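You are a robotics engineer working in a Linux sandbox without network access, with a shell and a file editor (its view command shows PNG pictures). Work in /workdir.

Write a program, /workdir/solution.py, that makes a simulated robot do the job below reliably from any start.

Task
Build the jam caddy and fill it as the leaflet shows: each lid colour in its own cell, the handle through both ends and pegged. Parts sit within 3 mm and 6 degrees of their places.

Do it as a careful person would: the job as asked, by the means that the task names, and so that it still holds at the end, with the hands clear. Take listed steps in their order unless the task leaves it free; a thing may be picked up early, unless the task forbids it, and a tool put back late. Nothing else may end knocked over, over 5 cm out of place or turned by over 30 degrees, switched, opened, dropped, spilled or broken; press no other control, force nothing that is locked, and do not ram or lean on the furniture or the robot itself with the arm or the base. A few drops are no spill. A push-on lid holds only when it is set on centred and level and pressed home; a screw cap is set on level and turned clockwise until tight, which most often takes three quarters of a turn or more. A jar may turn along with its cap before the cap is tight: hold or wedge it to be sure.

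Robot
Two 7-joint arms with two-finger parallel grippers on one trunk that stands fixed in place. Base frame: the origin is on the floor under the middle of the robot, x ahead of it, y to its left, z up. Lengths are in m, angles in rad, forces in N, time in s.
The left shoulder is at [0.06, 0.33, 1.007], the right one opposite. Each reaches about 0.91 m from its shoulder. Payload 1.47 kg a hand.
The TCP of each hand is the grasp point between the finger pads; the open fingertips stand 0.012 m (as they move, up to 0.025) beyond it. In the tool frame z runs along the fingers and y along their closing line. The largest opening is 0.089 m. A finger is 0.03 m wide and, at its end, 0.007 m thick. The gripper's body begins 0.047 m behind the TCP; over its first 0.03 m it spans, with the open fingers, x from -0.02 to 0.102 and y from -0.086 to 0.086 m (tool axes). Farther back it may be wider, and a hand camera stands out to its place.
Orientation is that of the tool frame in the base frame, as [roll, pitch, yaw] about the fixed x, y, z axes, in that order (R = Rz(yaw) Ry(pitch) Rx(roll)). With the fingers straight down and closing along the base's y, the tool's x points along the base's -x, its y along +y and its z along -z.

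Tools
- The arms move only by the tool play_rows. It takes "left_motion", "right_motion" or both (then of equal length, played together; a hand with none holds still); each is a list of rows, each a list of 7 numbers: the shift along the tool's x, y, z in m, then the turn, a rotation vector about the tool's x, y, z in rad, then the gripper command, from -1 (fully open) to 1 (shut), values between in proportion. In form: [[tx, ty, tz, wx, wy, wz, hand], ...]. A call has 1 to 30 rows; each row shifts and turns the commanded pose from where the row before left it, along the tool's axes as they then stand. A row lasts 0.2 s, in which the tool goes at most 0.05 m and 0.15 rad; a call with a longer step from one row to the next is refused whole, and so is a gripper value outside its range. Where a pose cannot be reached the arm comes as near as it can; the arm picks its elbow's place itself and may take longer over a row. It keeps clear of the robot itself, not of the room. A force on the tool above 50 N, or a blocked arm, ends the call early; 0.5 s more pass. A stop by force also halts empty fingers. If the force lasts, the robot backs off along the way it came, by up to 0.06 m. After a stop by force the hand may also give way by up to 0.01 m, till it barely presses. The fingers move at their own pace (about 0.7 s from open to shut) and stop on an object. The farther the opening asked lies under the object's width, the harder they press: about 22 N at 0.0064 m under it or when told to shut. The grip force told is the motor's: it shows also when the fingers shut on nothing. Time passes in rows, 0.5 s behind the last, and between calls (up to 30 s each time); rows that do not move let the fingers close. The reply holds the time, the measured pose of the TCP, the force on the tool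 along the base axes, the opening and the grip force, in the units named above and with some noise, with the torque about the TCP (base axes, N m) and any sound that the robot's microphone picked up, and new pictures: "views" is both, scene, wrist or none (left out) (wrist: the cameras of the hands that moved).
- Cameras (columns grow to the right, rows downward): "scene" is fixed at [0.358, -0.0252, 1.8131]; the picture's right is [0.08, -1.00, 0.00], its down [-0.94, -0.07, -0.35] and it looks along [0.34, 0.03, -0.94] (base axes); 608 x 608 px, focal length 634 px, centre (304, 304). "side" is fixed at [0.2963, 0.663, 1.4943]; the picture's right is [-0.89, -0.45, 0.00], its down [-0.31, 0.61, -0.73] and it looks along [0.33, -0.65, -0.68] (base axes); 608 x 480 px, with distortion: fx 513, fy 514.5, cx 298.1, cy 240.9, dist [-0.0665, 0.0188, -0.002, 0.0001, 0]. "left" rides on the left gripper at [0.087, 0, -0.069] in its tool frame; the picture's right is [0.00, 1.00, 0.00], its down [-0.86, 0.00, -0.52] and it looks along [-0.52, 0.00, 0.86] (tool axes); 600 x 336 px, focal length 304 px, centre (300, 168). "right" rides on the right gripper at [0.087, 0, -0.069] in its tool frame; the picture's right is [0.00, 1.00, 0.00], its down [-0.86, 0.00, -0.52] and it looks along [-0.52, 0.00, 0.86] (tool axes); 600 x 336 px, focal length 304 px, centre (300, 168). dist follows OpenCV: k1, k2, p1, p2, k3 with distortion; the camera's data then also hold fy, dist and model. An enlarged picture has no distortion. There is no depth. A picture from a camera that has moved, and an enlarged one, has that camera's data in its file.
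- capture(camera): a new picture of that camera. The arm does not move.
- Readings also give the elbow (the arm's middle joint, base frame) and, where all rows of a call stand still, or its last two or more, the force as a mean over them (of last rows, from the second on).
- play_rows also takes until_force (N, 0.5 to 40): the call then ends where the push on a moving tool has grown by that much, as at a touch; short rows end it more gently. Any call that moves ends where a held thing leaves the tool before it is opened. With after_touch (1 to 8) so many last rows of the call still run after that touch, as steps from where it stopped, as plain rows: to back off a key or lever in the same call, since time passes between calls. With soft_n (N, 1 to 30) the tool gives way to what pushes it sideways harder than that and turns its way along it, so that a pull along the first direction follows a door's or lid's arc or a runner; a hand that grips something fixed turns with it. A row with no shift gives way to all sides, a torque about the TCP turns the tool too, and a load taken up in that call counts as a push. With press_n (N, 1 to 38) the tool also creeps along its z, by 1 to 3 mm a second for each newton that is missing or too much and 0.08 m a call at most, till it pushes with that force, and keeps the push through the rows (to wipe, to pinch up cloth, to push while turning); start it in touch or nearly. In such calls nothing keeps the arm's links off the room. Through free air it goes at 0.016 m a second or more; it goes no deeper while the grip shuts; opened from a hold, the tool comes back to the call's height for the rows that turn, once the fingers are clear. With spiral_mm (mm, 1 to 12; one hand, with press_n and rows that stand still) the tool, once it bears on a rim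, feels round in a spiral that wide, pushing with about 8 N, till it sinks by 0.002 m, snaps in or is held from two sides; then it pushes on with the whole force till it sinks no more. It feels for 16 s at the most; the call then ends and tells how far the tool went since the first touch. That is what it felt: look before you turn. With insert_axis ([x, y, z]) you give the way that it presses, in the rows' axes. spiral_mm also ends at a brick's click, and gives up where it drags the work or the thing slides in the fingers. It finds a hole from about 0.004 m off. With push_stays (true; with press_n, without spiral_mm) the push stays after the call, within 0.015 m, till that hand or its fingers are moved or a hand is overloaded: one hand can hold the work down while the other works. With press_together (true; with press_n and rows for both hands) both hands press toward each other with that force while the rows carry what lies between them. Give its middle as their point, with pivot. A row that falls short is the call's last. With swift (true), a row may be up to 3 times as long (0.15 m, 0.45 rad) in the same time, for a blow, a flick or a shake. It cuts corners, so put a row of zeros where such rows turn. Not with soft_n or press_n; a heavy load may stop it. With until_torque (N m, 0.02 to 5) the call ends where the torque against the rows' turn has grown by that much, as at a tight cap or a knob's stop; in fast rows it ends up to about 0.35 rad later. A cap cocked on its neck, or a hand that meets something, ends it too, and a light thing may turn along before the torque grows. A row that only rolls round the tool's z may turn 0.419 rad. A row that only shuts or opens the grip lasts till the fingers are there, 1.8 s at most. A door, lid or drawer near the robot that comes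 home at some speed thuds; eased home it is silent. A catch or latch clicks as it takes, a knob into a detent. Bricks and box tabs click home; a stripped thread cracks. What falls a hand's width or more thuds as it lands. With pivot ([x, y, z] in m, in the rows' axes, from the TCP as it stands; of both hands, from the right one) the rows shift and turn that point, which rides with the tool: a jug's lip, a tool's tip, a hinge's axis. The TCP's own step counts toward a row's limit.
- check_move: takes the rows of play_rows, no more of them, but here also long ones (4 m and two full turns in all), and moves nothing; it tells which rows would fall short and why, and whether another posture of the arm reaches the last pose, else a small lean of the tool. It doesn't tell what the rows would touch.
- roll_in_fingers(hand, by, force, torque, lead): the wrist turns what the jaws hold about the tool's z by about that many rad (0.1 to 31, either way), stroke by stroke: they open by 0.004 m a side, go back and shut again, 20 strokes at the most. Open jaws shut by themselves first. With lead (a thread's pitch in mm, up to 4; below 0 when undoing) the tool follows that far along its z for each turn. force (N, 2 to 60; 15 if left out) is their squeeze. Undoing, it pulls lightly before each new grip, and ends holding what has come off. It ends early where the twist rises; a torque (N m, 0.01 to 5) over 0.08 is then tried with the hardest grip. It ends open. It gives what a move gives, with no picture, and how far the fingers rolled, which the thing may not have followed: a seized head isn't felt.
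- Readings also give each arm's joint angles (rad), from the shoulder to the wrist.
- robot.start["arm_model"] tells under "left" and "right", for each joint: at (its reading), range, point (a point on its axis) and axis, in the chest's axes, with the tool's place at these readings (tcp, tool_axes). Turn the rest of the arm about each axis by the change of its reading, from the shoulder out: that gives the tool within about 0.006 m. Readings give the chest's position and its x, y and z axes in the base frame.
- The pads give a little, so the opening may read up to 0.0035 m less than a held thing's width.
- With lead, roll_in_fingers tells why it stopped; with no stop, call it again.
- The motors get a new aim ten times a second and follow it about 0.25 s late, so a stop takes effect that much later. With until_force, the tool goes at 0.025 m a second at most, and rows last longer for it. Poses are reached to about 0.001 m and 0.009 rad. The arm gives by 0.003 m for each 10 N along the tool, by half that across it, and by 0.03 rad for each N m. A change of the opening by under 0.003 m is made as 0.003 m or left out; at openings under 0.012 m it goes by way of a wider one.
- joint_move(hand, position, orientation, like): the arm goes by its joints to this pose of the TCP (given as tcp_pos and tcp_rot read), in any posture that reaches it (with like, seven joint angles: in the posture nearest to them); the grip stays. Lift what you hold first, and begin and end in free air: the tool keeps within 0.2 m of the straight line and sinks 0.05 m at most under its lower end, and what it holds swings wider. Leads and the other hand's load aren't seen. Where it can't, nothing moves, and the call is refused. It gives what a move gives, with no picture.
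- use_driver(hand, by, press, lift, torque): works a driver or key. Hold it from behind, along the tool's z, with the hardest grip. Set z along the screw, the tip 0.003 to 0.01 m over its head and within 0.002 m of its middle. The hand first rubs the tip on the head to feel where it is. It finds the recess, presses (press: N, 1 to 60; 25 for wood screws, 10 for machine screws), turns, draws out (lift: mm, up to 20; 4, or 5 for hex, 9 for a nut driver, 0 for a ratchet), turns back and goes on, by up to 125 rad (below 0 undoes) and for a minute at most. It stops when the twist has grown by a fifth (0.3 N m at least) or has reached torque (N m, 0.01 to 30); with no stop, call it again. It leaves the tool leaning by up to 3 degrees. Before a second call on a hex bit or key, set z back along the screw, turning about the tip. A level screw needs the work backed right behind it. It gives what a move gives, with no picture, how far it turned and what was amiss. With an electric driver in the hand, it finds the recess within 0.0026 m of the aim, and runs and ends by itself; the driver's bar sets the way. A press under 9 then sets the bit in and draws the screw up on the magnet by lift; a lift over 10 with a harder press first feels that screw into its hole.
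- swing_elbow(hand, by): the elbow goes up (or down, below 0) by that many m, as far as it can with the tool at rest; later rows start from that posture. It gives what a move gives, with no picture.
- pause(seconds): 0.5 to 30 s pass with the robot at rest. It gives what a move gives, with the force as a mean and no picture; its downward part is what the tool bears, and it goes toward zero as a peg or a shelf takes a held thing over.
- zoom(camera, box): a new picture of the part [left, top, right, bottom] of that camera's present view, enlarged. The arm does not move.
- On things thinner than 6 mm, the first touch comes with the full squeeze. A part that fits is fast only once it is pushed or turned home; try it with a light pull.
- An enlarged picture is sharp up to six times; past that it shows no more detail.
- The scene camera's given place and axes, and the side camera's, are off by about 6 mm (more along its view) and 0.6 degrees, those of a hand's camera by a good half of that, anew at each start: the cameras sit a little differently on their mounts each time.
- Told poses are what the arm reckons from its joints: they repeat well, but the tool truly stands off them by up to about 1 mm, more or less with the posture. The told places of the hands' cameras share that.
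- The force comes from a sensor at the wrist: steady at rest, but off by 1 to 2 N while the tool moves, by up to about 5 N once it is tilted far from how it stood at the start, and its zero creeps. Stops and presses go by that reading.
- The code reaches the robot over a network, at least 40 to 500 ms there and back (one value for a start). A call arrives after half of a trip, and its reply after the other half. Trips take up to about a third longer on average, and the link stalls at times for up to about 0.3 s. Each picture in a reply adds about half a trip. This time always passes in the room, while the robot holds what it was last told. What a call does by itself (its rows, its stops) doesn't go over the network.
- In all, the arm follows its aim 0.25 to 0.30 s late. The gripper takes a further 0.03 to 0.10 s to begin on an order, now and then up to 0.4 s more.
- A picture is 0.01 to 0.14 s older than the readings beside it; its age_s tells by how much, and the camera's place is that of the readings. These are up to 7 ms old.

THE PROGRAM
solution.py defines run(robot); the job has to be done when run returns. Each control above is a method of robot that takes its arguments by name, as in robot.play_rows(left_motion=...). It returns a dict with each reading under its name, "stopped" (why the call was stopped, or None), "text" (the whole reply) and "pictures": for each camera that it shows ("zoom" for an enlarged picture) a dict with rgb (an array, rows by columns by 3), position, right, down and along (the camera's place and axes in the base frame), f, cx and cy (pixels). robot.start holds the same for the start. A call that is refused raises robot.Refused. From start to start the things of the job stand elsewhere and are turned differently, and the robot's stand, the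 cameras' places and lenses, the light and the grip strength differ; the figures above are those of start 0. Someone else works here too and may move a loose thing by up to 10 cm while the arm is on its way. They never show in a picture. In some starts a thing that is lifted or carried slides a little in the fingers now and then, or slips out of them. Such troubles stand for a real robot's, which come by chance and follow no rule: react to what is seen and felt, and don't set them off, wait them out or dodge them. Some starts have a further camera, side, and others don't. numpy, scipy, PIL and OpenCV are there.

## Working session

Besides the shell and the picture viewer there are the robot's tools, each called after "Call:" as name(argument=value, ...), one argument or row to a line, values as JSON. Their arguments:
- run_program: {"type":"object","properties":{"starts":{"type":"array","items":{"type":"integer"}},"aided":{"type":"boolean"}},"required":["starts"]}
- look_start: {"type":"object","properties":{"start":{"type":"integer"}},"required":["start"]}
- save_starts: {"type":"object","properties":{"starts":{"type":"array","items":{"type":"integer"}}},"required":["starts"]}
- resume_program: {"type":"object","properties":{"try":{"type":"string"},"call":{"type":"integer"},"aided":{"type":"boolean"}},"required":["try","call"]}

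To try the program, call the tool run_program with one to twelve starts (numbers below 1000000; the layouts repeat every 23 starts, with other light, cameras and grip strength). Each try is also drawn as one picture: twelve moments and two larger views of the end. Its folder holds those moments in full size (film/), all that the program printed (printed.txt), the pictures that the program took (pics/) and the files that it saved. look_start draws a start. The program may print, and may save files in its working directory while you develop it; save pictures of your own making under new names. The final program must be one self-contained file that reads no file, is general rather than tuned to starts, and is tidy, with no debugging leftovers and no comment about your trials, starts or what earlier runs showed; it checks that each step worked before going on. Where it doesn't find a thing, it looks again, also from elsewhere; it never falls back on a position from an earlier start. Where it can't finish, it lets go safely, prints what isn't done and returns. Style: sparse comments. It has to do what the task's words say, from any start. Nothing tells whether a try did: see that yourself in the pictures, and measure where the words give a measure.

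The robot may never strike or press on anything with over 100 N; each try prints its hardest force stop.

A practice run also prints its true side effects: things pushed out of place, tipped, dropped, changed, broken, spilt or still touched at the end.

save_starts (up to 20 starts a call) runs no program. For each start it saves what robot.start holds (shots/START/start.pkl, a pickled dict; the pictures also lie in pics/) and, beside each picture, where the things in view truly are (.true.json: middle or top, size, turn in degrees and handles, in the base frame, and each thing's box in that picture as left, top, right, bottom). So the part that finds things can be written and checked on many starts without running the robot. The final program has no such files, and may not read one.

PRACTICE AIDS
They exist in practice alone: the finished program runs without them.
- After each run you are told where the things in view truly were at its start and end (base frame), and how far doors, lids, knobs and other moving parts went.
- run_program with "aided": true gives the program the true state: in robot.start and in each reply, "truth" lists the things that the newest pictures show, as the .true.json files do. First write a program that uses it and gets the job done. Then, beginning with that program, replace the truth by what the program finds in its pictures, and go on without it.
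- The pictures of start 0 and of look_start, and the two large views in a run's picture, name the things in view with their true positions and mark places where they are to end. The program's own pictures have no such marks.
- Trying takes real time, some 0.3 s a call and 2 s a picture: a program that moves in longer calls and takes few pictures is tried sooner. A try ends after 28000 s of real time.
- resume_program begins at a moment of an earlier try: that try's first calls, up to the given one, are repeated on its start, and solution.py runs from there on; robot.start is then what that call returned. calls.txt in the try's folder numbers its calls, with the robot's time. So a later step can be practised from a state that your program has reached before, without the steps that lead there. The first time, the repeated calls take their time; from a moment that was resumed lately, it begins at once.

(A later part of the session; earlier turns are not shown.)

```bash
cd /workdir && cat src/3_arm.py src/9_dev.py
```

```text
# ---------------------------------------------------------------- the robot

UPPER_ARM, FOREARM, WRIST_BACK, WRIST_SIDE = 297.7, 351.2, 247.0, 76.0


class Trouble(Exception):
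    """A step that could not be finished."""


def tool(yaw, lean=0.0):
    """Fingers down. At yaw 90 the camera is on the right, at 180 on the far side; leaning raises it."""
    return turn(z=yaw) @ POINT_DOWN @ turn(y=lean)


def raised(T, height):
    return shift(z=height) @ T


def withdrawn(T, distance):
    """The tool drawn back as straight up as its pads allow."""
    way = UP - T[2, 1] * T[:3, 1]
    return shift(*(distance * way / norm(way))) @ T


def camera_at(eye, target, yaw):
    """The tool's pose that points its camera from the eye at the target."""
    along = unit(target - eye)
    right = turn(z=yaw)[:3, 1]
    right = unit(right - along * (right @ along))
    T = shift(*eye)
    T[:3, :3] = np.c_[right, np.cross(along, right), along]
    return T @ inv(HAND_CAMERA)


def steps_between(A, B, stride):
    """Poses from A to B; the hand turns by way of yaw 180, where the wrist has room."""
    a, b = heading(A) % 360, heading(B) % 360
    RA, RB = turn(z=-a) @ shift(*-A[:3, 3]) @ A, turn(z=-b) @ shift(*-B[:3, 3]) @ B
    angle = abs(b - a) + norm(untwist(inv(RA) @ RB)[3:])
    count = max(1, int(np.ceil(max(norm(B[:3, 3] - A[:3, 3]) / stride, angle / 7.5))))
    return [shift(*(A[:3, 3] + t * (B[:3, 3] - A[:3, 3]))) @ turn(z=a + t * (b - a)) @ blend(RA, RB, t)
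            for t in np.arange(1, count + 1) / count]


class Hand:
    def __init__(self, rig, side, start):
        self.rig, self.side, self.sign = rig, side, 1 if side == "left" else -1
        self.shoulder = (np.array(start["chest position"]) + start["arm_model"][side]["point"][1]) * 1000
        self.command, self.load, self.width = -1.0, None, 0.0
        self.read(start)
        self.aim = self.pose

    def read(self, reply):
        if f"{self.side}_tcp_pos" in reply:
            self.pose = shift(*np.array(reply[f"{self.side}_tcp_pos"]) * 1000)
            self.pose[:3, :3] = Rotation.from_euler("xyz", reply[f"{self.side}_tcp_rot"]).as_matrix()
            self.opening = reply[f"{self.side}_width"] * 1000
            self.force = np.array(reply.get(f"{self.side}_mean force", reply[f"{self.side}_ft_force"]))
            self.joints = np.array(reply[f"{self.side}_joint angles"])
            self.elbow = np.array(reply[f"{self.side}_elbow"]) * 1000

    def wrist(self, T):
        """From the shoulder to the end of the forearm."""
        back = apply(T, (0, 0, -WRIST_BACK)) - self.shoulder
        return back - WRIST_SIDE * unit(back - T[:3, 2] * (back @ T[:3, 2]))

    def spare_reach(self, T):
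        return UPPER_ARM + FOREARM - norm(self.wrist(T))

    def wrist_bend(self, T):
        """The angle from the forearm to the tool, with the elbow on top. Near 0 the arm flails."""
        wrist = self.wrist(T)
        length = norm(wrist)
        corner = np.arccos(np.clip((length ** 2 + FOREARM ** 2 - UPPER_ARM ** 2) / (2 * length * FOREARM), -1, 1))
        pitch = np.arcsin(wrist[2] / length) - corner - 0.22
        return np.degrees(np.arccos(np.r_[np.cos(pitch) * unit(wrist[:2]), np.sin(pitch)] @ T[:3, 2]))

    def bearing(self, T):
        x, y, _ = apply(T, (0, 0, -WRIST_BACK)) - self.shoulder
        return np.degrees(np.arctan2(y, x))

    def wrist_turn(self, T):
        return heading(T) % 360 - 180 - self.bearing(T)

    def within_reach(self, T):
        while self.spare_reach(T) < 15:
            T = shift(*(5 * unit(self.shoulder[:2] - T[:2, 3]))) @ T
        return T

    def play(self, steps, guard=None):
        """Play rows. Tells whether they ended at a touch."""
        rows = [[*map(float, s[:3] / 1000), *map(float, np.radians(s[3:])), self.command] for s in steps]
        options = {f"{self.side}_motion": rows} | ({"until_force": guard} if guard else {})
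        stopped = self.rig.call("play_rows", **options)["stopped"] or ""
        if self.load and ("left the tool" in stopped or self.opening < self.width / 2):
            self.aim, thing, self.load = self.pose, self.load, None
            raise Trouble(f"the {thing.name} has slipped from the fingers")
        if "blocked" in stopped or (stopped and not guard and "left the tool" not in stopped):
            self.aim = self.pose
            raise Trouble(f"the {self.side} arm has met something")
        return bool(stopped)

    def move(self, *poses, stride=40.0, guard=None, rest=0):
        """Go through the poses, stopping at a push of guard newtons. Tells whether the hand got there."""
        path = [self.aim]
        for T in poses:
            path += steps_between(path[-1], T, stride)
        steps = [untwist(inv(A) @ B) for A, B in zip(path, path[1:])] + rest * [np.zeros(6)]
        stopped = any(self.play(steps[i:i + 30], guard) for i in range(0, len(steps), 30))
        passed = [blend(A, B, t) for A, B in zip(path, path[1:]) for t in np.linspace(0, 1, 41)] if stopped else path[-1:]
        aim = min(passed, key=lambda T: norm(untwist(inv(T) @ self.pose)))
        miss = untwist(inv(aim) @ self.pose)
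        on_track = norm(miss[:3]) < 3.5 and norm(miss[3:]) < 1.5
        self.aim = aim if on_track else self.pose
        return on_track and not stopped

    def step(self, by, **options):
        return self.move(shift(*by) @ self.aim, **options)

    def trim(self, T, point, way):
        """Bring a point of the tool as near to its place, across way, as the arm's steps of a millimetre allow."""
        for _ in range(2):
            angles = untwist(T @ inv(self.pose))[3:]
            angles[np.abs(angles) < 0.33] = 0
            swing = turn(*angles)
            off = apply(T, point) - self.pose[:3, 3] - apply(swing, self.pose[:3, :3] @ point)
            off = np.where(np.abs(off) < 0.6 + np.abs(way), 0, np.round(off))
            if not (off.any() or angles.any()):
                break
            self.move(shift(*(self.aim[:3, 3] + off)) @ swing @ shift(*-self.aim[:3, 3]) @ self.aim, guard=5)

    def feel(self):
        self.play(np.zeros((3, 6)))
        return self.force

    def grip(self, opening):
        self.command = float(np.clip(1 - 2 * opening / OPEN, -1, 1))
        self.play(np.zeros((1, 6)))

    def pinch(self, width, loosely=False):
        """Shut the fingers. Tells whether something of that width is between them; if not, they open again."""
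        before = self.opening
        self.grip(0)
        least, most = (2.5, width + 6) if loosely else (max(width - 3.5, width / 2), width + 2)
        if least < self.opening < most:
            return True
        self.grip(before)
        return False

    def hold(self, thing, pose):
        thing.parent, thing.pose, self.load, self.width = self.side, pose, thing, self.opening

    def tuck(self):
        """Raise an elbow that has drifted outward."""
        outward = self.sign * unit(np.cross(UP, self.wrist(self.pose)))
        if (self.elbow - self.shoulder) @ outward > 50:
            self.rig.call("swing_elbow", hand=self.side, by=0.1)

    def repose(self, T):
        """Go to T by the joints, ending with the elbow on top."""
        turns = np.radians([-self.bearing(T), self.wrist_turn(T)]) * self.sign
        try:
            self.rig.call("joint_move", hand=self.side, position=(T[:3, 3] / 1000).tolist(),
                          orientation=Rotation.from_matrix(T[:3, :3]).as_euler("xyz").tolist(),
                          like=[float(turns[0]), 0.0, 0.0, 1.8, 0.0, 1.3, float(turns[1])])
        except Trouble:
            return False
        self.aim = self.pose
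        return norm(self.pose[:3, 3] - T[:3, 3]) < 10


class Rig:
    def __init__(self, robot):
        self.robot = robot
        self.hands = {side: Hand(self, side, robot.start) for side in ("left", "right")}
        self.mounts = {camera: Mount() for camera in ("scene", "left", "right")}
        self.lenses = {camera: View(camera, robot.start["pictures"][camera], mount, {})
                       for camera, mount in self.mounts.items()}

    def call(self, name, **arguments):
        try:
            reply = getattr(self.robot, name)(**arguments)
        except self.robot.Refused as refusal:
            raise Trouble(f"a call was refused ({refusal})") from refusal
        for hand in self.hands.values():
            hand.read(reply)
        return reply

    def look(self, camera, points=None, most=4.0):
        """A new picture, enlarged onto the points if any are given."""
        lens = self.lenses[camera]
        size = lens.size
        if points is not None:
            if camera in self.hands:
                lens.told = self.hands[camera].pose @ HAND_CAMERA
            uv = lens.project(points)[0].clip(0, lens.size)
            low, high = uv.min(0), uv.max(0)
            size = lens.size * np.clip(((high - low + 16) / lens.size).max(), 1 / most, 1)
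        if size[0] < 0.9 * lens.size[0]:
            corner = ((low + high - size) / 2).clip(0, lens.size - size)
            reply = self.call("zoom", camera=camera, box=[int(round(v)) for v in (*corner, *(corner + size))])
            picture = reply["pictures"]["zoom"]
        else:
            picture = self.call("capture", camera=camera)["pictures"][camera]
        view = View(camera, picture, lens.mount, {s: (h.pose, h.opening) for s, h in self.hands.items()}, lens.cream)
        lens.cream = view.cream
        return view




# ================= dev hooks =================
import pickle, re, sys, time, copy, traceback
np.set_printoptions(precision=2, suppress=True, linewidth=200)
LOG = open("log.txt", "w", buffering=1) if not sys.modules.get("tools") else sys.stdout
TXT = open("texts.txt", "w", buffering=1) if not sys.modules.get("tools") else None
N = {"call": 0, "fit": 0, "view": 0, "t0": time.time()}
def log(*a): print(*a, file=LOG)
def p4(T): return f"({T[0,3]:.1f},{T[1,3]:.1f},{T[2,3]:.1f} h{heading(T):.2f} t{tilt(T):.1f})"
_call = Rig.call
def call(self, name, **k):
    r = _call(self, name, **k); N["call"] += 1
    if name not in ("capture", "zoom"):
        h = self.hands[k.get("hand") or ("left" if "left_motion" in k else "right")]
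        snd = [l for l in r["text"].split("\n") if re.match(r"\s*(sound|heard|micro|note|warn)", l, re.I)]
        log(f"  #{N['call']} {name[:5]} {h.side[0]} {p4(h.pose)} w{h.opening:.1f} F{h.force} sp{h.spare_reach(h.pose):.0f} j7 {h.joints[6]:.1f} ey{h.elbow[1]:.0f}",
            k.get("until_force", ""), (r["stopped"] or "")[:75], r.get("heard") or "")
        N["text"] = r["text"]; TXT.write(f"#{N['call']} {sorted(set(r) - set(self.robot.start))} {r['text']}\n")
    return r
Rig.call = call
_look = Rig.look
def look(self, *a, **k):
    v = _look(self, *a, **k); N["view"] += 1; v.id = N["view"]; return v
Rig.look = look
def strip(v):
    return dict(camera=v.camera, rgb=cv2.imencode(".png", v.rgb)[1], told=v.told, f=v.f, centre=v.centre, hands=v.hands, cream=v.cream, mount=v.mount.pose, nudge=v.nudge)
def dump(name, views, world, **more):
    idx = {id(t): i for i, t in enumerate(world)}
    W = [(t.kind, t.pose, t.colour, idx.get(id(t.parent), t.parent) if isinstance(t.parent, Thing) else t.parent, [k for k, s in HOLDERS.items() if s is t.shape]) for t in world]
    pickle.dump(dict(views=[strip(v) for v in views], world=W, **more), open(name + ".pkl", "wb"))
_fit = fit
QUIET = [0]
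def fit(views, used, world, free, reaches=FINE):
    if QUIET[0]: return _fit(views, used, world, free, reaches)
    N["fit"] += 1; before = {t: t.pose for t in used}
    dump(f"fit{N['fit']:03d}", views, world, used=[world.index(t) for t in used if t in world], reaches=reaches,
         free=[(("thing", world.index(k)) if isinstance(k, Thing) else ("view", views.index(k)) if isinstance(k, View) else ("mount", [v.camera for v in views if v.mount is k][0]), s) for k, s in free.items()])
    out = _fit(views, used, world, free, reaches)
    log(f" fit{N['fit']}", *[f"{t.name} {out[t][0]:.2f}/{out[t][1]} d{untwist(inv(before[t]) @ t.pose)}" for t in used],
        *[f"mount {untwist(k.pose)}" for k in free if isinstance(k, Mount)], "nudge", *[f"{norm(k.nudge[:3,3]):.2f}" for k in free if isinstance(k, View)])
    return out
_settle = settle
def settle(views, thing, world, starts, spread):
    QUIET[0] += 1; b = starts[0][0]
    try: r = _settle(views, thing, world, starts, spread)
    finally: QUIET[0] -= 1
    N["settled"] = r
    if apart(thing.shape, b, thing.pose) > 1.5 and not N.get("sighting"): log(f" settle {thing.name} {r[0]:.2f} {r[1]:.2f} d{untwist(inv(b) @ thing.pose)}")
    return r
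_sight = sight
def sight(view, thing, world, reach=0):
    if view.camera != "scene": dump(f"sight{view.id:03d}", [view], world, used=[world.index(thing)])
    N["sighting"] = 1; b = thing.pose; ok = _sight(view, thing, world, reach); N["sighting"] = 0
    log(f" sight{getattr(view, 'id', 0)} {thing.name} r{reach} {bool(ok)} {N['settled'][0]:.2f} {N['settled'][1]:.2f} {p4(thing.pose)} moved {apart(thing.shape, b, thing.pose):.1f}"); return ok
_search = search
def search(views, thing, world):
    if thing.kind in ("frame", "handle") and TXT: dump(f"search_{thing.kind}", views, world, truth=N.get("truth"), start=N.get("truth0"))
    return _search(views, thing, world)
_recognise = recognise
def recognise(views, thing, world, pixels):
    key = {"red": "strawb", "orange": "apricot", "purple": "plum", "green": "goose", "blue": "blueb", "yellow": "lemon"}.get(thing.colour, thing.kind)
    T = N.get("truth") or []
    log("  truth", [(t.get("centre"), t.get("yaw"), t.get("tilt"), t.get("foot_top_z")) for t in (T.get("things", T) if isinstance(T, dict) else T) if key in t["name"]])
    n = max(v.id for v in views); dump(f"carve{n:03d}", views, world + [thing], used=[len(world)], pixels=pixels)
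    QUIET[0] += 1
    try: ok = _recognise(views, thing, world, pixels)
    finally: QUIET[0] -= 1
    log(f" carve{n} {thing.name} {views[-1].camera} {len(pixels)}px -> {ok} middle {apply(thing.pose, thing.shape.middle).round()} h{heading(thing.pose):.0f} t{tilt(thing.pose):.0f}"); return ok
def traced(name):
    f = getattr(Job, name)
    def g(self, *a, **k):
        log(f"{name} {' '.join(x.name if isinstance(x, Thing) else x.side for x in a if isinstance(x, (Thing, Hand)))} [call {N['call']}, {time.time() - N['t0']:.0f}s]")
        r = f(self, *a, **k)
        if name.startswith("choose") and r: log("   ->", r[0].side, r[1], p4(r[2]), "held", untwist(r[3]))
        if name == "set_in": log("   => ", a[0].name, p4(a[0].pose), f"misfit {self.misfit(a[0])[0]:.1f}")
        if name == "locate": log("   found ", a[0].name, p4(a[0].pose))
        if name == "line_up": log("   lined", untwist(inv(a[2]()) @ self.place(a[1])))
        if name == "ease": log("   eased", r)
        return r
    setattr(Job, name, g)
for n in "survey find_parts draw_frame_near calibrate calibrate_scene seat release set_in choose choose_anyhow thread take_end press_home line_up ease locate hand_over clear_hands check_frame set_down finish".split():
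    traced(n)
def tinit(self, *a): log("TROUBLE", *a); Exception.__init__(self, *a)
Trouble.__init__ = tinit
_insist = Job.insist
def insist(self, step, *a):
    try: return _insist(self, step, *a)
    except Exception:
        log(traceback.format_exc()[-900:]); dump("end", [self.rig.look(c) for c in ("scene", "left", "right")], self.world); raise
Job.insist = insist


# ---- injected drops (recovery practice)
import os, json, glob
PLAN = {}
_init = Job.__init__
def init(self, robot):
    _init(self, robot); N["job"] = self; N["truth0"] = robot.start.get("truth")
    if os.path.exists("/workdir/dev/drops.json") and not sys.modules.get("tools"):
        D = json.load(open("/workdir/dev/drops.json")); key = np.round(robot.start["left_tcp_pos"], 3)
        n = min(D["keys"], key=lambda k: norm(np.array(D["keys"][k]) - np.r_[robot.start["left_tcp_pos"], robot.start["right_tcp_pos"]]))
        PLAN.update(D["plans"].get(n, {})); log("PLAN", n, PLAN)
Job.__init__ = init
_play = Hand.play
def play(self, steps, guard=None):
    job = N["job"]; t = self.load
    i = str(job.parts.index(t)) if t in job.parts else None
    if i in PLAN.get("drop", {}) and not guard and np.abs(steps).max() > 0:
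        left = PLAN["drop"][i]
        if left >= len(steps): PLAN["drop"][i] = left - len(steps)
        else:
            del PLAN["drop"][i]; wide = float(np.clip(1 - 2 * (self.opening + 10) / OPEN, -1, 1))
            rows = [[*map(float, s[:3] / 1000), *map(float, np.radians(s[3:])), self.command if k < left else wide] for k, s in enumerate(list(steps[:left + 2]) + [np.zeros(6)])]
            self.rig.call("play_rows", **{f"{self.side}_motion": rows[-30:]}); self.command = wide
            self.aim, self.load = self.pose, None
            log("DROP", t.name, p4(job.place(t))); raise Trouble(f"the {t.name} has slipped from the fingers")
    return _play(self, steps, guard)
Hand.play = play
_call2 = Rig.call
def call2(self, name, **k):
    r = _call2(self, name, **k)
    if r.get("truth"): N["truth"] = r["truth"]
    return r
Rig.call = call2
_insist2 = Job.insist
def insist2(self, step, *a):
    if a and PLAN:
        i = self.parts.index(a[0])
        if i in PLAN.get("skip", []) or (a[0].base is not self.frame and a[0].base not in self.done): return log("SKIP", a[0].name)
        try: return _insist2(self, step, *a)
        except Exception as e:
            log("GAVEUP", a[0].name, e)
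            try: self.finish()
            except Exception as e: log("finish failed", e)
    else: return _insist2(self, step, *a)
Job.insist = insist2
_run = Job.run
def run2(self):
    if os.path.exists("/workdir/dev/prepare_only"):
        try: self.insist(self.prepare)
        except Exception as e: print("FAILED", e); log(traceback.format_exc()[-900:])
        return
    return _run(self)
Job.run = run2
_find = Job.find_parts
def find2(self):
    r = _find(self)
    T = N.get("truth0") or []; T = T.get("things", T) if isinstance(T, dict) else T
    log("PARTS board", p4(self.board.pose), "frame", p4(self.frame.pose), [(t["name"], t.get("centre")) for t in T if "caddy" in t["name"] or "frame" in t["name"]][:1], " ".join(f"{t.name[:3]}({t.pose[0,3]-self.board.pose[0,3]:.0f},{t.pose[1,3]-self.board.pose[1,3]:.0f})" for t in r))
    return r
Job.find_parts = find2
```

```bash
cd /workdir && ls runs | tail -14; f=runs/020_start69/log.txt; n=$(grep -n "^thread" $f | head -1 | cut -d: -f1); tail -n +$n $f | grep -v "^  #" | cut -c1-230 | head -70
```

```text
019_start53
019_start54
020_start55
020_start56
020_start57
020_start58
020_start59
020_start60
020_start61
020_start62
020_start63
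020_start69
020_start70
020_start71
thread handle [call 453, 1362s]
choose handle [call 453, 1362s]
   -> right 16.0 (761.5,-385.1,763.9 h-90.60 t175.0) held [  95.     -0.     22.89  127.28 -127.28   -0.  ]
 sight156 handle r30 True 0.90 0.97 (763.8,-290.2,740.8 h-0.54 t0.0) moved 0.4
 sight157 handle r0 True 0.94 0.93 (761.8,-288.9,740.6 h-0.65 t0.0) moved 2.6
 settle handle 0.88 0.99 d[-0.8   4.16 -2.32 -1.68  0.05  0.22]
 fit41 frame 0.86/930.0 d[ 0.69 -0.48  0.29  0.    0.    0.03] handle 0.95/506.1970562748477 d[ 0.48 -2.43  3.54  0.65  0.34 -0.19] nudge 0.23 0.46 2.40
line_up right handle [call 468, 1423s]
 settle handle 0.85 0.98 d[-1.05  2.23 -2.75 -0.13 -0.12 -0.02]
 fit42 frame 0.87/930.0 d[ 0.83 -0.19  0.31  0.    0.    0.07] handle 0.96/467.9470562748477 d[ 0.51 -2.65  3.46  0.08  0.21 -0.06] nudge 0.24 0.77 2.33
   lined [ 0.05  0.33  0.76 -0.28 -0.01  0.02]
ease right [call 474, 1441s]
   eased True
line_up right handle [call 478, 1502s]
 settle handle 0.83 0.89 d[-0.21 -0.9   0.56  0.16 -0.22 -0.46]
 fit43 frame 0.91/1056.5 d[ 0.81  0.02  0.65  0.   -0.   -0.09] handle 0.98/433.1970562748477 d[ 0.14 -1.93  1.63 -0.45 -0.19  0.04] nudge 0.63 1.12 1.05
   lined [-0.06 -1.6  -0.33 -0.05  0.04  0.16]
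ease right [call 483, 1525s]
   eased True
release right frame [call 494, 1594s]
take_end handle [call 497, 1602s]
 settle handle 0.90 0.78 d[-0.44 -1.11 -2.8  -1.19 -0.27 -0.02]
 fit44 frame 0.89/1001.0 d[ 0.45 -0.02  0.22  0.   -0.   -0.14] handle 0.98/493.2955844122716 d[ 0.31 -0.29  2.57  0.57 -0.08 -0.18] nudge 0.26 1.06 0.70
 settle handle 0.90 0.78 d[-0.28  0.33 -2.69 -0.55 -0.15  0.2 ]
 fit45 frame 0.89/1003.0 d[ 0.54 -0.05  0.25  0.   -0.   -0.14] handle 0.99/489.2955844122716 d[ 0.32 -0.37  2.61  0.59  0.06 -0.2 ] nudge 0.29 1.02 0.70
release right frame [call 509, 1645s]
 settle handle 0.93 0.76 d[-0.66  0.5  -2.28 -0.48 -0.04 -0.  ]
 fit46 frame 0.88/1034.0 d[ 0.44  0.01 -0.04  0.   -0.   -0.18] handle 0.98/556.189696961967 d[ 0.58 -0.49  2.16  0.54  0.11 -0.02] nudge 0.14 1.02 0.72
   =>  handle (-0.6,0.7,100.2 h0.05 t0.4) misfit 1.2
set_in peg [call 515, 1665s]
choose peg [call 515, 1665s]
   -> left 14.0 (603.1,171.5,784.7 h90.00 t160.0) held [ -10.02   -0.     52.43 -116.4   116.4   -20.53]
 sight176 peg r30 True 0.96 0.98 (601.7,162.2,732.0 h-0.00 t0.0) moved 1.6
 sight177 peg r0 True 0.98 0.98 (602.0,162.5,731.9 h-0.41 t0.0) moved 0.5
seat left peg [call 527, 1721s]
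 settle peg 0.48 0.93 d[-0.09  1.07  4.62  3.7  -0.02  0.  ]
 fit47 frame 0.83/1105.0 d[-1.24 -0.67 -0.01  0.    0.   -0.03] peg 0.61/112.46252901645158 d[ 0.05 -0.75 -1.43 -2.89 -0.29 -0.  ] handle 0.94/555.5455844122715 d[ 0.25 -0.18 -0.06 -0.14  0.27 -0.08] nudge 0.19 1.63 0.70
line_up left peg [call 533, 1738s]
 settle frame 0.77 0.57 d[ 1.41  0.75  0.41  0.    0.   -0.03]
 settle peg 0.72 0.93 d[-0.19 -3.16  1.38 -4.05  0.09 -0.  ]
 fit48 frame 0.83/1050.0 d[-1.22 -0.31 -0.4   0.    0.    0.05] peg 0.69/118.0 d[-0.06  0.46 -1.26 -1.46 -0.14  0.  ] handle 0.95/508.5455844122716 d[-0.13  0.14  0.1  -0.03 -0.12  0.01] nudge 0.44 1.47 0.57
   lined [-0.87 -0.26  0.28  0.18 -0.03 -0.03]
ease left [call 539, 1751s]
   eased False
line_up left peg [call 566, 1843s]
 settle peg 0.73 0.83 d[0.07 4.91 2.26 9.99 0.18 0.01]
 fit49 frame 0.82/1077.0 d[-0.8  -0.33 -0.45  0.    0.   -0.01] peg 0.69/104.68216772838707 d[-0.25  1.15 -1.42  0.83 -0.08  0.  ] handle 0.94/520.5455844122715 d[ 0.06  0.45  0.11 -0.01 -0.   -0.07] nudge 0.53 1.03 0.61
 settle peg 0.74 0.93 d[-0.02 -2.64  0.98 -2.64  0.21  0.  ]
 fit50 frame 0.84/997.5 d[-1.29 -0.71 -0.26  0.    0.    0.04] peg 0.83/105.0 d[ 0.01  0.32 -1.39 -1.38 -0.17 -0.  ] handle 0.95/516.5455844122716 d[-0.02  0.11  0.04 -0.04 -0.03 -0.02] nudge 0.32 1.54 0.71
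   lined [ 0.75  0.26 -0.1  -0.07 -0.05 -0.01]
ease left [call 578, 1869s]
   eased True
release left handle [call 582, 1882s]
press_home left peg [call 585, 1889s]
 settle peg 0.56 0.91 d[-0.86 -1.77  1.07  0.4  -0.2  -0.01]
 fit51 frame 0.84/1062.0 d[-1.16 -0.25 -0.45  0.    0.    0.05] peg 0.62/79.0 d[ 0.02 -0.11 -0.46 -0.03  0.56  0.01] handle 0.96/506.2426406871193 d[ 0.25  1.06 -0.18 -0.04  0.32 -0.2 ] nudge 0.46 1.39 0.53
   =>  peg (-0.5,102.3,94.7 h-0.30 t1.2) misfit 2.3
set_in peg [call 593, 1908s]
choose peg [call 593, 1908s]
   -> left 14.0 (665.9,174.9,786.7 h120.00 t160.0) held [  -5.07   -0.     56.37 -116.4   116.4   -20.53]
 sight193 peg r30 True 0.96 0.98 (671.9,161.6,732.0 h0.00 t0.0) moved 1.5
 sight194 peg r0 True 0.97 0.98 (672.3,161.8,732.0 h0.09 t0.0) moved 0.4
seat left peg [call 603, 1939s]
 settle frame 0.68 0.45 d[ 1.22  0.1   0.94 -0.   -0.   -0.14]
 settle peg 0.74 0.95 d[0.46 0.05 2.32 2.25 0.09 0.01]
 fit52 frame 0.80/1245.0 d[ 0.15 -0.11 -0.5  -0.   -0.    0.04] peg 0.71/81.46252901645158 d[-0.03 -0.28 -0.52 -1.   -0.05  0.  ] handle 0.93/582.3941125496954 d[ 0.01  0.35  0.03 -0.12 -0.22 -0.03] nudge 0.50 0.82 0.47
line_up left peg [call 609, 1960s]
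 fit53 frame 0.82/1133.0 d[ 0.13 -0.36 -0.1   0.   -0.    0.01] peg 0.81/66.68216772838707 d[-0.05 -0.55  0.67 -0.5   0.05  0.  ] handle 0.94/523.2955844122715 d[-0.01 -0.25  0.05  0.01 -0.25  0.03] nudge 0.11 0.94 0.53
   lined [-0.36 -0.12 -0.23 -0.16 -0.02 -0.01]
ease left [call 613, 1970s]
```

```bash
cd /workdir && cat src/4_world.py; sed -n 1,140p src/1_geometry.py | tail -0; grep -n "PEG\|peg\|HOLE" src/1_geometry.py src/2_vision.py | head -30
```

```text
# ---------------------------------------------------------------- what stands where

PARTS = ([("handle", "wood")] + [("jar", colour) for colour in LIDS]
         + 2 * [("slat", "paint")] + 2 * [("short divider", "pine")] + [("long divider", "pine")]
         + 2 * [("peg", "pink")])
RESTING = {"handle": 10.0, "peg": 1.0}
TABLE_EDGE, LEAFLET_FOOT = -320, 110
# How far a pose may be off, for the fits.
ON_BOARD, IN_CADDY, IN_HAND = (6, 6, 0.5, 0, 0, 3), (1.5, 1.5, 2, 1, 1, 1), (0.4, 3, 3, 3, 0.5, 0.3)
OWN_VIEW, FAR_VIEW = (0.3, 0.3, 0.3, 0.04, 0.04, 0.04), (1, 1, 1, 0.1, 0.1, 0.1)
HAND_MOUNT, SCENE_MOUNT = (3, 3, 3, 0.4, 0.4, 0.4), (6, 6, 10, 0.6, 0.6, 0.6)


def bare(view, thing, world):
    """The pixels that show the near part of the board, with nothing known on it but the thing."""
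    taken = [(o.shape, view.place(o)) for o in world if o is not thing and o.kind not in ("board", "holder")]
    known = ~(view.cover(taken, 2) | view.cover(view.hand_shapes(), 5))
    for board in (o for o in world if o.kind == "board" and o is not thing):
        where = apply(inv(board.pose), view.ground(view.grid * view.size, BOARD_Z))
        near_part = (where[..., 0] > -252) & (where[..., 0] < 62) & (np.abs(where[..., 1]) < 455)
        known &= cv2.resize(near_part.astype(np.float32), view.rgb.shape[1::-1]) > 0.5
    return known


def match(view, thing, world, guesses, reach, turns, cell):
    """The score and pose of each place near the guesses at which the thing's colour shows."""
    known, like, shape = bare(view, thing, world), view.colour(thing.colour), MARKS.get(thing.kind, thing.shape)
    turns = (0,) if thing.kind in ROUND else turns
    return [peak for guess in guesses for peak in spot(view, shape, like, known, guess, reach, turns, cell)]


def sight(view, thing, world, reach=0):
    """Fix a loose thing's pose from one picture, if it shows within reach of where it was. Returns how well it shows."""
    before = thing.pose
    standing = tilt(before) < 0.5 and before[2, 3] < BOARD_Z + 11
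    starts = [(before, COARSE[2:])]
    if reach and standing:
        turns, cell = (span(6, 2), 1.0) if reach < 50 else (span(90, 5), 2.0)
        _, seen = match(view, thing, world, [before], reach, turns, cell)[0]
        if thing.kind == "frame":
            wide, turns = span(reach + 15, 1 + reach / 60), span(reach / 4, 1 + reach / 60)
            starts.append((scan([view], thing, world, wide, wide, 0, 0, 0, turns), COARSE[2:]))
        for thing.pose in (before, seen):
            turns = 0 if thing.kind in ROUND else span(4, 1)
            starts.append((scan([view], thing, world, span(10, 1), span(18, 1.5), 0, 0, 0, turns), FINE))
        starts.append((seen, COARSE))
    share, tint = settle([view], thing, world, starts, ON_BOARD if standing else 6 * (0.7,))
    coloured = thing.kind == "frame" or tint > (0.1 if share > 0.8 else 0.25)
    if coloured and share > (0.62 - 0.17 * tint if reach and standing else 0.45):
        return share
    thing.pose = before
    return 0.0


def sunk(view, thing, world):
    """How deep the thing would reach into any other."""
    others = [o for o in world if o is not thing and o.kind != "holder"]
    return -min(gap(thing.shape, thing.pose, o.shape, view.place(o)) for o in others)


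def search(views, thing, world):
    """Look for a standing thing all over the board, by its colour and then its edges. Tells whether it shows."""
    tiles = [world[0].pose @ shift(x, y, RESTING.get(thing.kind, 0)) for x in (-190, -50) for y in range(-420, 421, 140)]
    owners = [min(views, key=lambda view: norm(view.project(T[:3, 3])[0] - view.size / 2)) for T in tiles]
    results, tried = [], []
    for turns in ((0,), span(90, 10)):
        found = [(score, pose, view) for view in views for score, pose in
                 match(view, thing, world, [T for T, owner in zip(tiles, owners) if owner is view], 80, turns, 2.0)]
        found.sort(key=lambda peak: -peak[0])
        for score, pose, view in found[:14]:
            if score >= found[0][0] / 2 and all(apart(thing.shape, pose, other) > 8 for other in tried):
                tried.append(pose)
                thing.pose = pose
                results.append((sight(view, thing, world, 15) * (sunk(view, thing, world) < 5), thing.pose))
                if results[-1][0] > 0.8:
                    return True
        share, thing.pose = max(results, key=lambda result: result[0])
        if share > (0.5 if thing.kind in (*ROUND, "frame") else 0.66):
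            return True
    return False


def changed(view, before):
    """How much each pixel differs from an earlier picture of the same view, by more than a shadow would."""
    now, then = (np.log(cv2.GaussianBlur(v.rgb.astype(np.float32), (0, 0), 1.5) + 12) for v in (view, before))
    d = now - then - np.median(now - then, axis=(0, 1))
    return np.max([np.ptp(d, axis=2) / 0.22, d.mean(2) / 0.3, d.mean(2) / -1.2], axis=0).clip(0, 1)


def strays(view, thing, world, before=None):
    """Patches of the thing's colour that nothing known explains: area, place, picture and pixels of each."""
    odd = bare(view, thing, world).astype(np.float32)
    if before:
        new = changed(view, before) * ~view.cover(view.hand_shapes(), 8)
        for other in (o for o in world if o.parent):
            new *= 1 - view.cover([(other.shape, view.place(other))], 3) * (view.colour(other.colour) > 0.2)
        odd = np.maximum(odd, new)
    found, least = [], 0.06 * np.sort(np.ptp(MARKS.get(thing.kind, thing.shape).corners, axis=0))[1:].prod()
    for centre, _, pixels in blobs(cv2.GaussianBlur(view.colour(thing.colour) * odd, (0, 0), 1.5), 12):
        point = view.ground(centre, BOARD_Z + 20)
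        area = len(pixels) * (view.project(point)[1] / view.f) ** 2
        if area > least and TABLE_EDGE < apply(inv(world[0].pose), point)[0] < LEAFLET_FOOT:
            found.append((area, point, view, pixels))
    return found


def placings(views, thing, pixels):
    """Poses of the thing's coloured part, unrolled, that lie behind these pixels of the last picture."""
    centre, heights = pixels.mean(0), BOARD_Z + np.arange(-6, 150, 3 if thing.kind in ROUND else 6)
    if thing.kind in ROUND:
        poses, line = [shift(*views[-1].ground(centre, z)) for z in heights], span(3, 3)
    else:
        way = np.linalg.svd(pixels - centre, full_matrices=False)[2][0]
        ends = centre + np.outer(np.percentile((pixels - centre) @ way, (1, 99)), way)
        poses, length = [], np.ptp(thing.shape.corners[:, 1])
        for levels in itertools.product(heights, heights):
            a, b = map(views[-1].ground, ends, levels)
            x, y, z = unit(b - a)
            if norm(b - a) < length + 20:
                poses += [shift(*(a + b) / 2) @ turn(z=np.degrees(np.arctan2(-x, y))) @ turn(x=np.degrees(np.arcsin(z)))
                          @ shift(y=s * (length - norm(b - a)) / 2) for s in (-1, 0, 1)]
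        line = span(length / 2 - 5, 8)
    if not poses:
        return np.zeros((0, 4, 4))
    poses, votes, seen = np.array(poses), 0, 1
    for view in views:
        uv = view.project(apply(poses, np.outer(line, (0, 1, 0))))[0]
        known = view.inside(uv) * (1 - sample(view.cover(view.hand_shapes(), 4).astype(np.float32), uv))
        votes, seen = votes + (known * sample(view.colour(thing.colour), uv)).sum(1), seen + known.sum(1)
    return poses[votes / seen > max(0.3, 0.8 * (votes / seen).max())]


def neck(views, pose):
    """How plainly the pale neck of a lying jar shows between lid and jam."""
    crest = 23 * unit(pose[2, :3] * (1, 1, 0)) + np.outer((37, 51, 42, 44, 46), UP)
    lines = np.array([apply(pose @ turn(z=a), crest) for a in span(40, 20)])
    pale = np.vstack([sample(view.tones.min(2), view.project(lines)[0]) for view in views])
    return np.median(pale[:, 2:].max(1) - pale[:, :2].max(1))


def recognise(views, thing, world, pixels):
    """Fit the thing, in any attitude, to a patch of its colour in the last picture. Tells whether it matches."""
    shape, mark, results = thing.shape, MARKS.get(thing.kind, thing.shape), []

    def judge(pose):
        thing.pose = raised(pose, max(0.0, BOARD_Z - apply(pose, shape.corners)[:, 2].min()))
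        thing.pose = scan(views, thing, world, span(10, 2), span(15, 2.5), span(12, 2), 0, 0, 0)
        share, weight = fit(views, [thing], world, {thing: (10, 10, 10, 15, 15, 15)}, COARSE)[thing]
        tint = tinted(views, thing, world)
        explained = views[-1].cover([(shape, thing.pose)], 4)[pixels[:, 1], pixels[:, 0]].mean()
        depth = sunk(views[0], thing, world)
        worth = (share - 0.35) * weight * (0.5 + tint) * (0.5 + explained) * np.clip(1.5 - depth / 4, 0.1, 1)
        results.append((worth, share > 0.5 and tint > 0.4 and explained > 0.5 and depth < 4, thing.pose))

    poses = placings(views, thing, pixels)
    if not len(poses):
        return False
    if thing.kind in ROUND:
        attitudes = [np.eye(4), turn(x=180)] + [turn(z=a) @ turn(x=b) for a in range(0, 360, 30) for b in (45, 90)]
    else:
        attitudes = [turn(y=a) for a in range(0, 180, 15)]
    for T in attitudes:
        rolled = poses @ T @ shift(*-mark.middle)
        thing.pose = rolled[len(rolled) // 2]
        judge(plainest(views, thing, world, rolled))
    flip = about(shape.middle, turn(y=180))
    twins = {"peg": about(mark.middle, turn(x=180)), "handle": about(shape.middle, turn(y=90))}
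    for _, _, pose in sorted(results, key=lambda result: -result[0])[:3]:
        judge(pose @ twins.get(thing.kind, flip))
    _, matches, pose = max(results, key=lambda result: result[0])
    if thing.kind == "jar" and 45 < tilt(pose) < 135:
        pose = max(pose, pose @ flip, key=lambda T: neck(views, T))
    elif thing.kind in ("jar", "slat", "handle"):
        pose = min(pose, pose @ flip, key=tilt)
    clear = apply(pose, shape.corners)[:, 2].min() - BOARD_Z
    thing.pose = raised(pose, -clear if -4 < clear < 5.5 else 0)
    return matches
src/1_geometry.py:170:NOTCH_Z, HOLE_Z, PEG_Y = 17.0, 108.7, 102.0
src/1_geometry.py:171:PLANK_H, JAR_H, PEG_SHAFT, PEG_H = 34.0, 58.0, 22.0, 40.0
src/1_geometry.py:205:                    rings=[((0, s * PEG_Y, z), 3.3, up) for s in BOTH for z, up in ((16, 1), (0, -1))]),
src/1_geometry.py:206:    "peg": Shape([lathe((2, 0), (3, 2), (3, PEG_SHAFT), sides=16),
src/1_geometry.py:207:                  lathe((6.8, PEG_SHAFT), (6.8, PEG_H - 1.3), (5.5, PEG_H), sides=24)], step=1.0),
src/1_geometry.py:209:ROUND = ("jar", "peg")
src/1_geometry.py:211:MARKS = {"jar": Shape(SHAPES["jar"].solids[1:]), "peg": Shape(SHAPES["peg"].solids[1:])}
src/1_geometry.py:215:    "peg": Shape([lathe((10.5, -1), (10.5, 20))]),
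```

```bash
cd /workdir && f=runs/020_start69/log.txt; n=$(grep -n "^set_in peg" $f | head -1 | cut -d: -f1); tail -n +$n $f | cut -c1-175 | sed -n '22,140p' | grep -v "fit\|settle"
```

```text
line_up left peg [call 533, 1738s]
  #537 play_ l (627.5,110.1,903.9 h89.77 t164.2) w14.0 F[ 0.  -0.5  0.3] sp119 j7 -1.5 ey253 5  
  #538 play_ l (626.2,111.6,903.6 h90.27 t164.8) w14.0 F[-0.2  0.   0.3] sp119 j7 -1.5 ey252 5  
  #539 play_ l (625.8,110.3,903.4 h90.27 t164.8) w14.0 F[-0.3 -0.2  0.4] sp119 j7 -1.5 ey252 5  
   lined [-0.87 -0.26  0.28  0.18 -0.03 -0.03]
ease left [call 539, 1751s]
  #540 play_ l (625.9,110.4,903.5 h90.30 t164.9) w14.0 F[-0.24 -0.19  0.41] sp119 j7 -1.5 ey252   
  #541 play_ l (626.6,110.1,899.3 h90.30 t164.9) w14.0 F[ 0.2 -0.5  0.8] sp120 j7 -1.5 ey251 3 stopped in row 4 (left hand): the force on the tool changed by as much as w 
  #542 play_ l (626.4,110.2,901.3 h90.30 t164.9) w14.0 F[ 0.  -0.1  0. ] sp119 j7 -1.5 ey252   
  #543 play_ l (626.5,110.5,899.1 h90.30 t164.9) w14.0 F[ 0.2 -0.5  0.6] sp120 j7 -1.5 ey251 3 stopped in row 3 (left hand): the force on the tool changed by as much as w 
  #544 play_ l (625.3,109.9,900.9 h90.27 t164.8) w14.0 F[-0.2 -0.4  0.5] sp120 j7 -1.5 ey252   
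  #545 play_ l (625.4,109.7,898.9 h90.30 t164.9) w14.0 F[-0.1 -0.2  0.8] sp121 j7 -1.5 ey252 3 stopped in row 3 (left hand): the force on the tool changed by as much as w 
  #546 play_ l (626.0,111.3,901.2 h90.30 t164.9) w14.0 F[ 0.1 -0.2  0.4] sp120 j7 -1.5 ey253   
  #547 play_ l (626.1,111.1,899.0 h90.30 t164.9) w14.0 F[-0.1 -0.4  0.9] sp120 j7 -1.5 ey252 3 stopped in row 3 (left hand): the force on the tool changed by as much as w 
  #548 play_ l (626.4,109.9,901.2 h90.30 t164.9) w14.0 F[-0.3 -0.4  0.2] sp119 j7 -1.5 ey252   
  #549 play_ l (626.4,109.9,899.2 h90.27 t164.8) w14.0 F[-0.3 -0.2  1.2] sp119 j7 -1.5 ey252 3 stopped in row 3 (left hand): the force on the tool changed by as much as w 
  #550 play_ l (627.1,111.4,901.1 h90.30 t164.9) w14.0 F[-0.2 -0.1  0.3] sp119 j7 -1.5 ey253   
  #551 play_ l (627.5,111.7,899.0 h90.30 t164.9) w14.0 F[-0.1 -0.3  0.9] sp119 j7 -1.5 ey253 3 stopped in row 3 (left hand): the force on the tool changed by as much as w 
  #552 play_ l (624.8,109.4,901.1 h90.27 t164.8) w14.0 F[-0.5 -0.2  0.6] sp120 j7 -1.5 ey253   
  #553 play_ l (624.8,109.0,898.9 h90.30 t164.9) w14.0 F[-0.1 -0.5  1.2] sp121 j7 -1.5 ey253 3 stopped in row 3 (left hand): the force on the tool changed by as much as w 
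  #554 play_ l (625.4,111.4,901.2 h90.30 t164.9) w14.0 F[-0.4 -0.3  0.6] sp121 j7 -1.5 ey253   
  #555 play_ l (624.4,111.7,898.8 h90.30 t164.9) w14.0 F[-0.3 -0.2  0.6] sp122 j7 -1.5 ey254 3 stopped in row 3 (left hand): the force on the tool changed by as much as w 
  #556 play_ l (627.4,109.1,900.3 h90.27 t164.8) w14.0 F[-0.4 -0.3  0.2] sp118 j7 -1.5 ey253   
  #557 play_ l (627.7,108.9,898.6 h90.30 t164.9) w14.0 F[-0.5 -0.6  0.8] sp118 j7 -1.5 ey252 3 stopped in row 3 (left hand): the force on the tool changed by as much as w 
  #558 play_ l (628.0,110.1,900.9 h90.30 t164.9) w14.0 F[-0.4 -0.3  0.5] sp118 j7 -1.5 ey253   
  #559 play_ l (628.2,109.9,898.8 h90.30 t164.9) w14.0 F[-0.3 -0.5  1. ] sp118 j7 -1.5 ey253 3 stopped in row 3 (left hand): the force on the tool changed by as much as w 
  #560 play_ l (623.9,110.5,900.8 h90.27 t164.8) w14.0 F[-0.3 -0.2  0.4] sp121 j7 -1.5 ey254   
  #561 play_ l (624.0,110.4,898.8 h90.30 t164.8) w14.0 F[-0.1 -0.4  1.2] sp122 j7 -1.5 ey254 3 stopped in row 3 (left hand): the force on the tool changed by as much as w 
  #562 play_ l (626.0,112.5,900.2 h90.27 t164.8) w14.0 F[-0.2 -0.2  0.7] sp120 j7 -1.5 ey255   
  #563 play_ l (626.1,112.0,898.8 h90.30 t164.9) w14.0 F[-0.1 -0.2  1. ] sp121 j7 -1.5 ey254 3 stopped in row 3 (left hand): the force on the tool changed by as much as w 
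  #564 play_ l (625.8,108.4,900.9 h90.19 t164.9) w14.0 F[-0.4 -0.2  0.5] sp119 j7 -1.5 ey254   
  #565 play_ l (626.2,108.3,898.6 h90.30 t164.9) w14.0 F[ 0.  -0.3  1.2] sp120 j7 -1.5 ey253 3 stopped in row 3 (left hand): the force on the tool changed by as much as w 
   eased False
  #566 play_ l (626.1,108.3,905.4 h90.27 t164.8) w14.0 F[-0.3 -0.1  0.3] sp118 j7 -1.5 ey254   
line_up left peg [call 566, 1843s]
  #570 play_ l (627.8,113.4,901.6 h90.11 t153.9) w14.0 F[-0.3 -0.4  0.6] sp132 j7 -1.7 ey272 5  
  #571 play_ l (628.5,114.8,900.4 h90.06 t154.0) w14.0 F[-0.5 -0.3  0.6] sp131 j7 -1.7 ey272 5  
  #572 play_ l (627.0,113.5,900.7 h90.11 t154.0) w14.0 F[-0.2 -0.1  0.4] sp133 j7 -1.7 ey272 5  
  #576 play_ l (627.6,113.3,901.5 h90.23 t157.9) w14.0 F[-0.3 -0.1  0.5] sp128 j7 -1.6 ey267 5  
  #577 play_ l (626.0,111.9,902.6 h90.12 t157.8) w14.0 F[-0.4 -0.4  0.3] sp129 j7 -1.6 ey267 5  
  #578 play_ l (627.7,113.1,902.2 h90.12 t157.8) w14.0 F[-0.4 -0.2  0.5] sp128 j7 -1.6 ey267 5  
   lined [ 0.75  0.26 -0.1  -0.07 -0.05 -0.01]
ease left [call 578, 1869s]
  #579 play_ l (627.7,113.4,902.2 h90.12 t157.8) w14.0 F[-0.42 -0.21  0.46] sp128 j7 -1.6 ey267   
  #580 play_ l (627.6,113.4,894.2 h90.12 t157.8) w14.0 F[-0.05 -0.24  0.52] sp130 j7 -1.6 ey266 3  
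  #581 play_ l (627.4,113.4,892.1 h90.12 t157.8) w14.0 F[-0.2  -0.19  0.5 ] sp131 j7 -1.6 ey266 3  
   eased True
  #582 play_ l (627.4,113.4,884.9 h90.23 t157.8) w14.0 F[-0.6 -0.3  0.1] sp132 j7 -1.7 ey265 6  
release left handle [call 582, 1882s]
  #583 play_ l (627.3,113.1,885.0 h90.12 t157.8) w21.6 F[-0.4  -0.24  0.33] sp132 j7 -1.7 ey265   
  #584 play_ l (627.9,113.7,935.1 h90.23 t157.9) w21.6 F[ 0.  -0.2  0.3] sp120 j7 -1.6 ey272   
  #585 play_ l (627.8,113.5,935.0 h90.23 t157.8) w88.8 F[-0.29 -0.19  0.36] sp120 j7 -1.6 ey272   
press_home left peg [call 585, 1889s]
  #586 play_ l (627.8,113.5,935.0 h90.23 t157.8) w0.0 F[-0.29 -0.18  0.32] sp120 j7 -1.6 ey272   
  #587 play_ l (626.0,105.7,905.3 h90.20 t174.9) w0.0 F[ 0.1 -0.2  0.8] sp104 j7 -1.4 ey241   
  #588 play_ l (626.7,106.4,888.4 h90.16 t174.8) w0.0 F[-1.2  0.5  4.2] sp109 j7 -1.4 ey239 12  
  #589 play_ l (626.5,106.3,935.8 h90.15 t174.8) w0.0 F[0.  0.1 0.5] sp96 j7 -1.4 ey242   
  #590 play_ l (626.6,106.1,936.2 h89.81 t174.8) w88.8 F[-0.14 -0.12  0.44] sp96 j7 -1.4 ey242   
set_in peg [call 593, 1908s]
choose peg [call 593, 1908s]
   -> left 14.0 (665.9,174.9,786.7 h120.00 t160.0) held [  -5.07   -0.     56.37 -116.4   116.4   -20.53]
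  #594 play_ r (533.9,-251.2,979.5 h66.02 t155.8) w88.8 F[ 0.7  0.5 -0.1] sp257 j7 1.8 ey-340   
  #595 play_ l (666.3,174.7,861.6 h119.87 t159.8) w88.8 F[-0.1 -0.3  0.8] sp148 j7 -1.3 ey265   
 sight193 peg r30 True 0.96 0.98 (671.9,161.6,732.0 h0.00 t0.0) moved 1.5
  #597 play_ l (666.3,174.6,861.6 h119.87 t159.9) w29.6 F[-0.22 -0.41  0.56] sp148 j7 -1.3 ey265   
  #598 play_ l (665.5,173.0,823.0 h119.87 t159.8) w29.6 F[-0.2 -0.3  0.4] sp153 j7 -1.3 ey258   
 sight194 peg r0 True 0.97 0.98 (672.3,161.8,732.0 h0.09 t0.0) moved 0.4
  #600 play_ l (664.9,174.0,787.5 h119.87 t159.9) w29.6 F[-0.2 -0.2  0.5] sp154 j7 -1.4 ey256 6  
  #601 play_ l (664.9,173.7,786.5 h119.75 t159.9) w13.6 F[-0.16 -0.25  0.47] sp154 j7 -1.4 ey256   
  #602 play_ l (664.9,174.3,811.8 h119.75 t159.9) w13.6 F[ 0.  -0.2  0.3] sp154 j7 -1.4 ey259 12  
  #603 play_ l (664.6,174.5,862.0 h119.87 t159.9) w13.6 F[-0.3  0.   0.3] sp150 j7 -1.3 ey265   
seat left peg [call 603, 1939s]
  #604 play_ l (613.2,-101.9,939.5 h-165.04 t160.7) w13.6 F[-0.2 -0.2  0.4] sp48 j7 0.9 ey123   
  #608 play_ l (613.0,-102.6,926.3 h-165.11 t159.5) w13.6 F[-0.1  0.1  0.4] sp54 j7 0.9 ey120   
  #609 play_ l (613.3,-102.4,907.0 h-165.09 t159.6) w13.6 F[-0.1  0.   0.3] sp58 j7 0.9 ey117 5  
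line_up left peg [call 609, 1960s]
  #613 play_ l (612.2,-103.0,904.5 h-165.14 t159.5) w13.6 F[-0.3 -0.4  0.7] sp60 j7 0.9 ey117 5  
   lined [-0.36 -0.12 -0.23 -0.16 -0.02 -0.01]
ease left [call 613, 1970s]
  #614 play_ l (612.2,-102.8,904.5 h-165.13 t159.6) w13.6 F[-0.26 -0.33  0.59] sp59 j7 0.9 ey117   
  #615 play_ l (612.4,-102.5,896.9 h-165.09 t159.6) w13.6 F[-0.4   0.02  0.42] sp61 j7 0.9 ey116 3  
  #616 play_ l (612.3,-102.5,894.6 h-165.09 t159.6) w13.6 F[-0.35  0.04  0.39] sp61 j7 0.9 ey115 3  
   eased True
  #617 play_ l (612.3,-103.0,891.1 h-165.11 t159.5) w13.6 F[ 0.  -0.3  1.2] sp62 j7 0.9 ey115 6 stopped in row 1 (left hand): the force on the tool changed by as much as w 
  #618 play_ l (612.8,-101.7,907.7 h-164.98 t159.6) w13.6 F[-0.3  0.   0.3] sp59 j7 0.9 ey118   
line_up left peg [call 618, 1987s]
  #622 play_ l (612.3,-102.8,907.7 h-165.04 t159.9) w13.6 F[-0.3  0.1  0.4] sp59 j7 0.9 ey119 5  
  #623 play_ l (611.9,-101.4,907.8 h-165.04 t159.9) w13.6 F[-0.4  0.   0.3] sp60 j7 0.9 ey119 5  
   lined [ 0.78  0.45  1.52 -0.16  0.12  0.1 ]
ease left [call 623, 1998s]
  #624 play_ l (611.9,-101.5,907.7 h-165.04 t159.9) w13.6 F[-0.3   0.05  0.27] sp60 j7 0.9 ey119   
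  #625 play_ l (612.0,-101.3,897.5 h-165.04 t159.9) w13.6 F[-0.08 -0.35  0.3 ] sp62 j7 0.9 ey118 3  
  #626 play_ l (611.8,-101.0,895.4 h-165.04 t159.9) w13.6 F[-0.06 -0.27  0.31] sp63 j7 0.9 ey117 3  
   eased True
  #627 play_ l (612.4,-101.3,891.1 h-165.04 t159.8) w13.6 F[-0.7  0.3  2.7] sp63 j7 0.9 ey116 6  
release left handle [call 627, 2017s]
  #628 play_ l (612.1,-101.7,889.0 h-165.04 t159.8) w21.6 F[-0.4  -0.09  0.81] sp64 j7 0.9 ey116   
  #629 play_ l (612.5,-100.8,939.4 h-165.04 t159.8) w21.6 F[-0.4 -0.1  0.1] sp53 j7 0.9 ey125   
  #630 play_ l (612.4,-101.0,939.6 h-165.04 t159.8) w88.4 F[-0.45 -0.04  0.2 ] sp53 j7 0.9 ey125   
press_home left peg [call 630, 2025s]
  #631 play_ l (612.4,-101.0,939.6 h-165.04 t159.8) w0.0 F[-0.43 -0.04  0.2 ] sp53 j7 0.9 ey125   
  #632 play_ l (618.7,-103.7,904.4 h-150.35 t154.9) w0.0 F[-0.1 -0.3  0.2] sp39 j7 1.2 ey102   
  #633 play_ l (619.2,-106.6,899.4 h-150.14 t154.6) w0.0 F[-1.3 -0.4  2.2] sp41 j7 1.2 ey101 12 stopped in row 4 (left hand): the force on the tool changed by as much as w 
  #634 play_ l (619.2,-106.6,948.9 h-150.14 t154.6) w0.0 F[-0.4 -0.2  0.3] sp31 j7 1.2 ey109   
```

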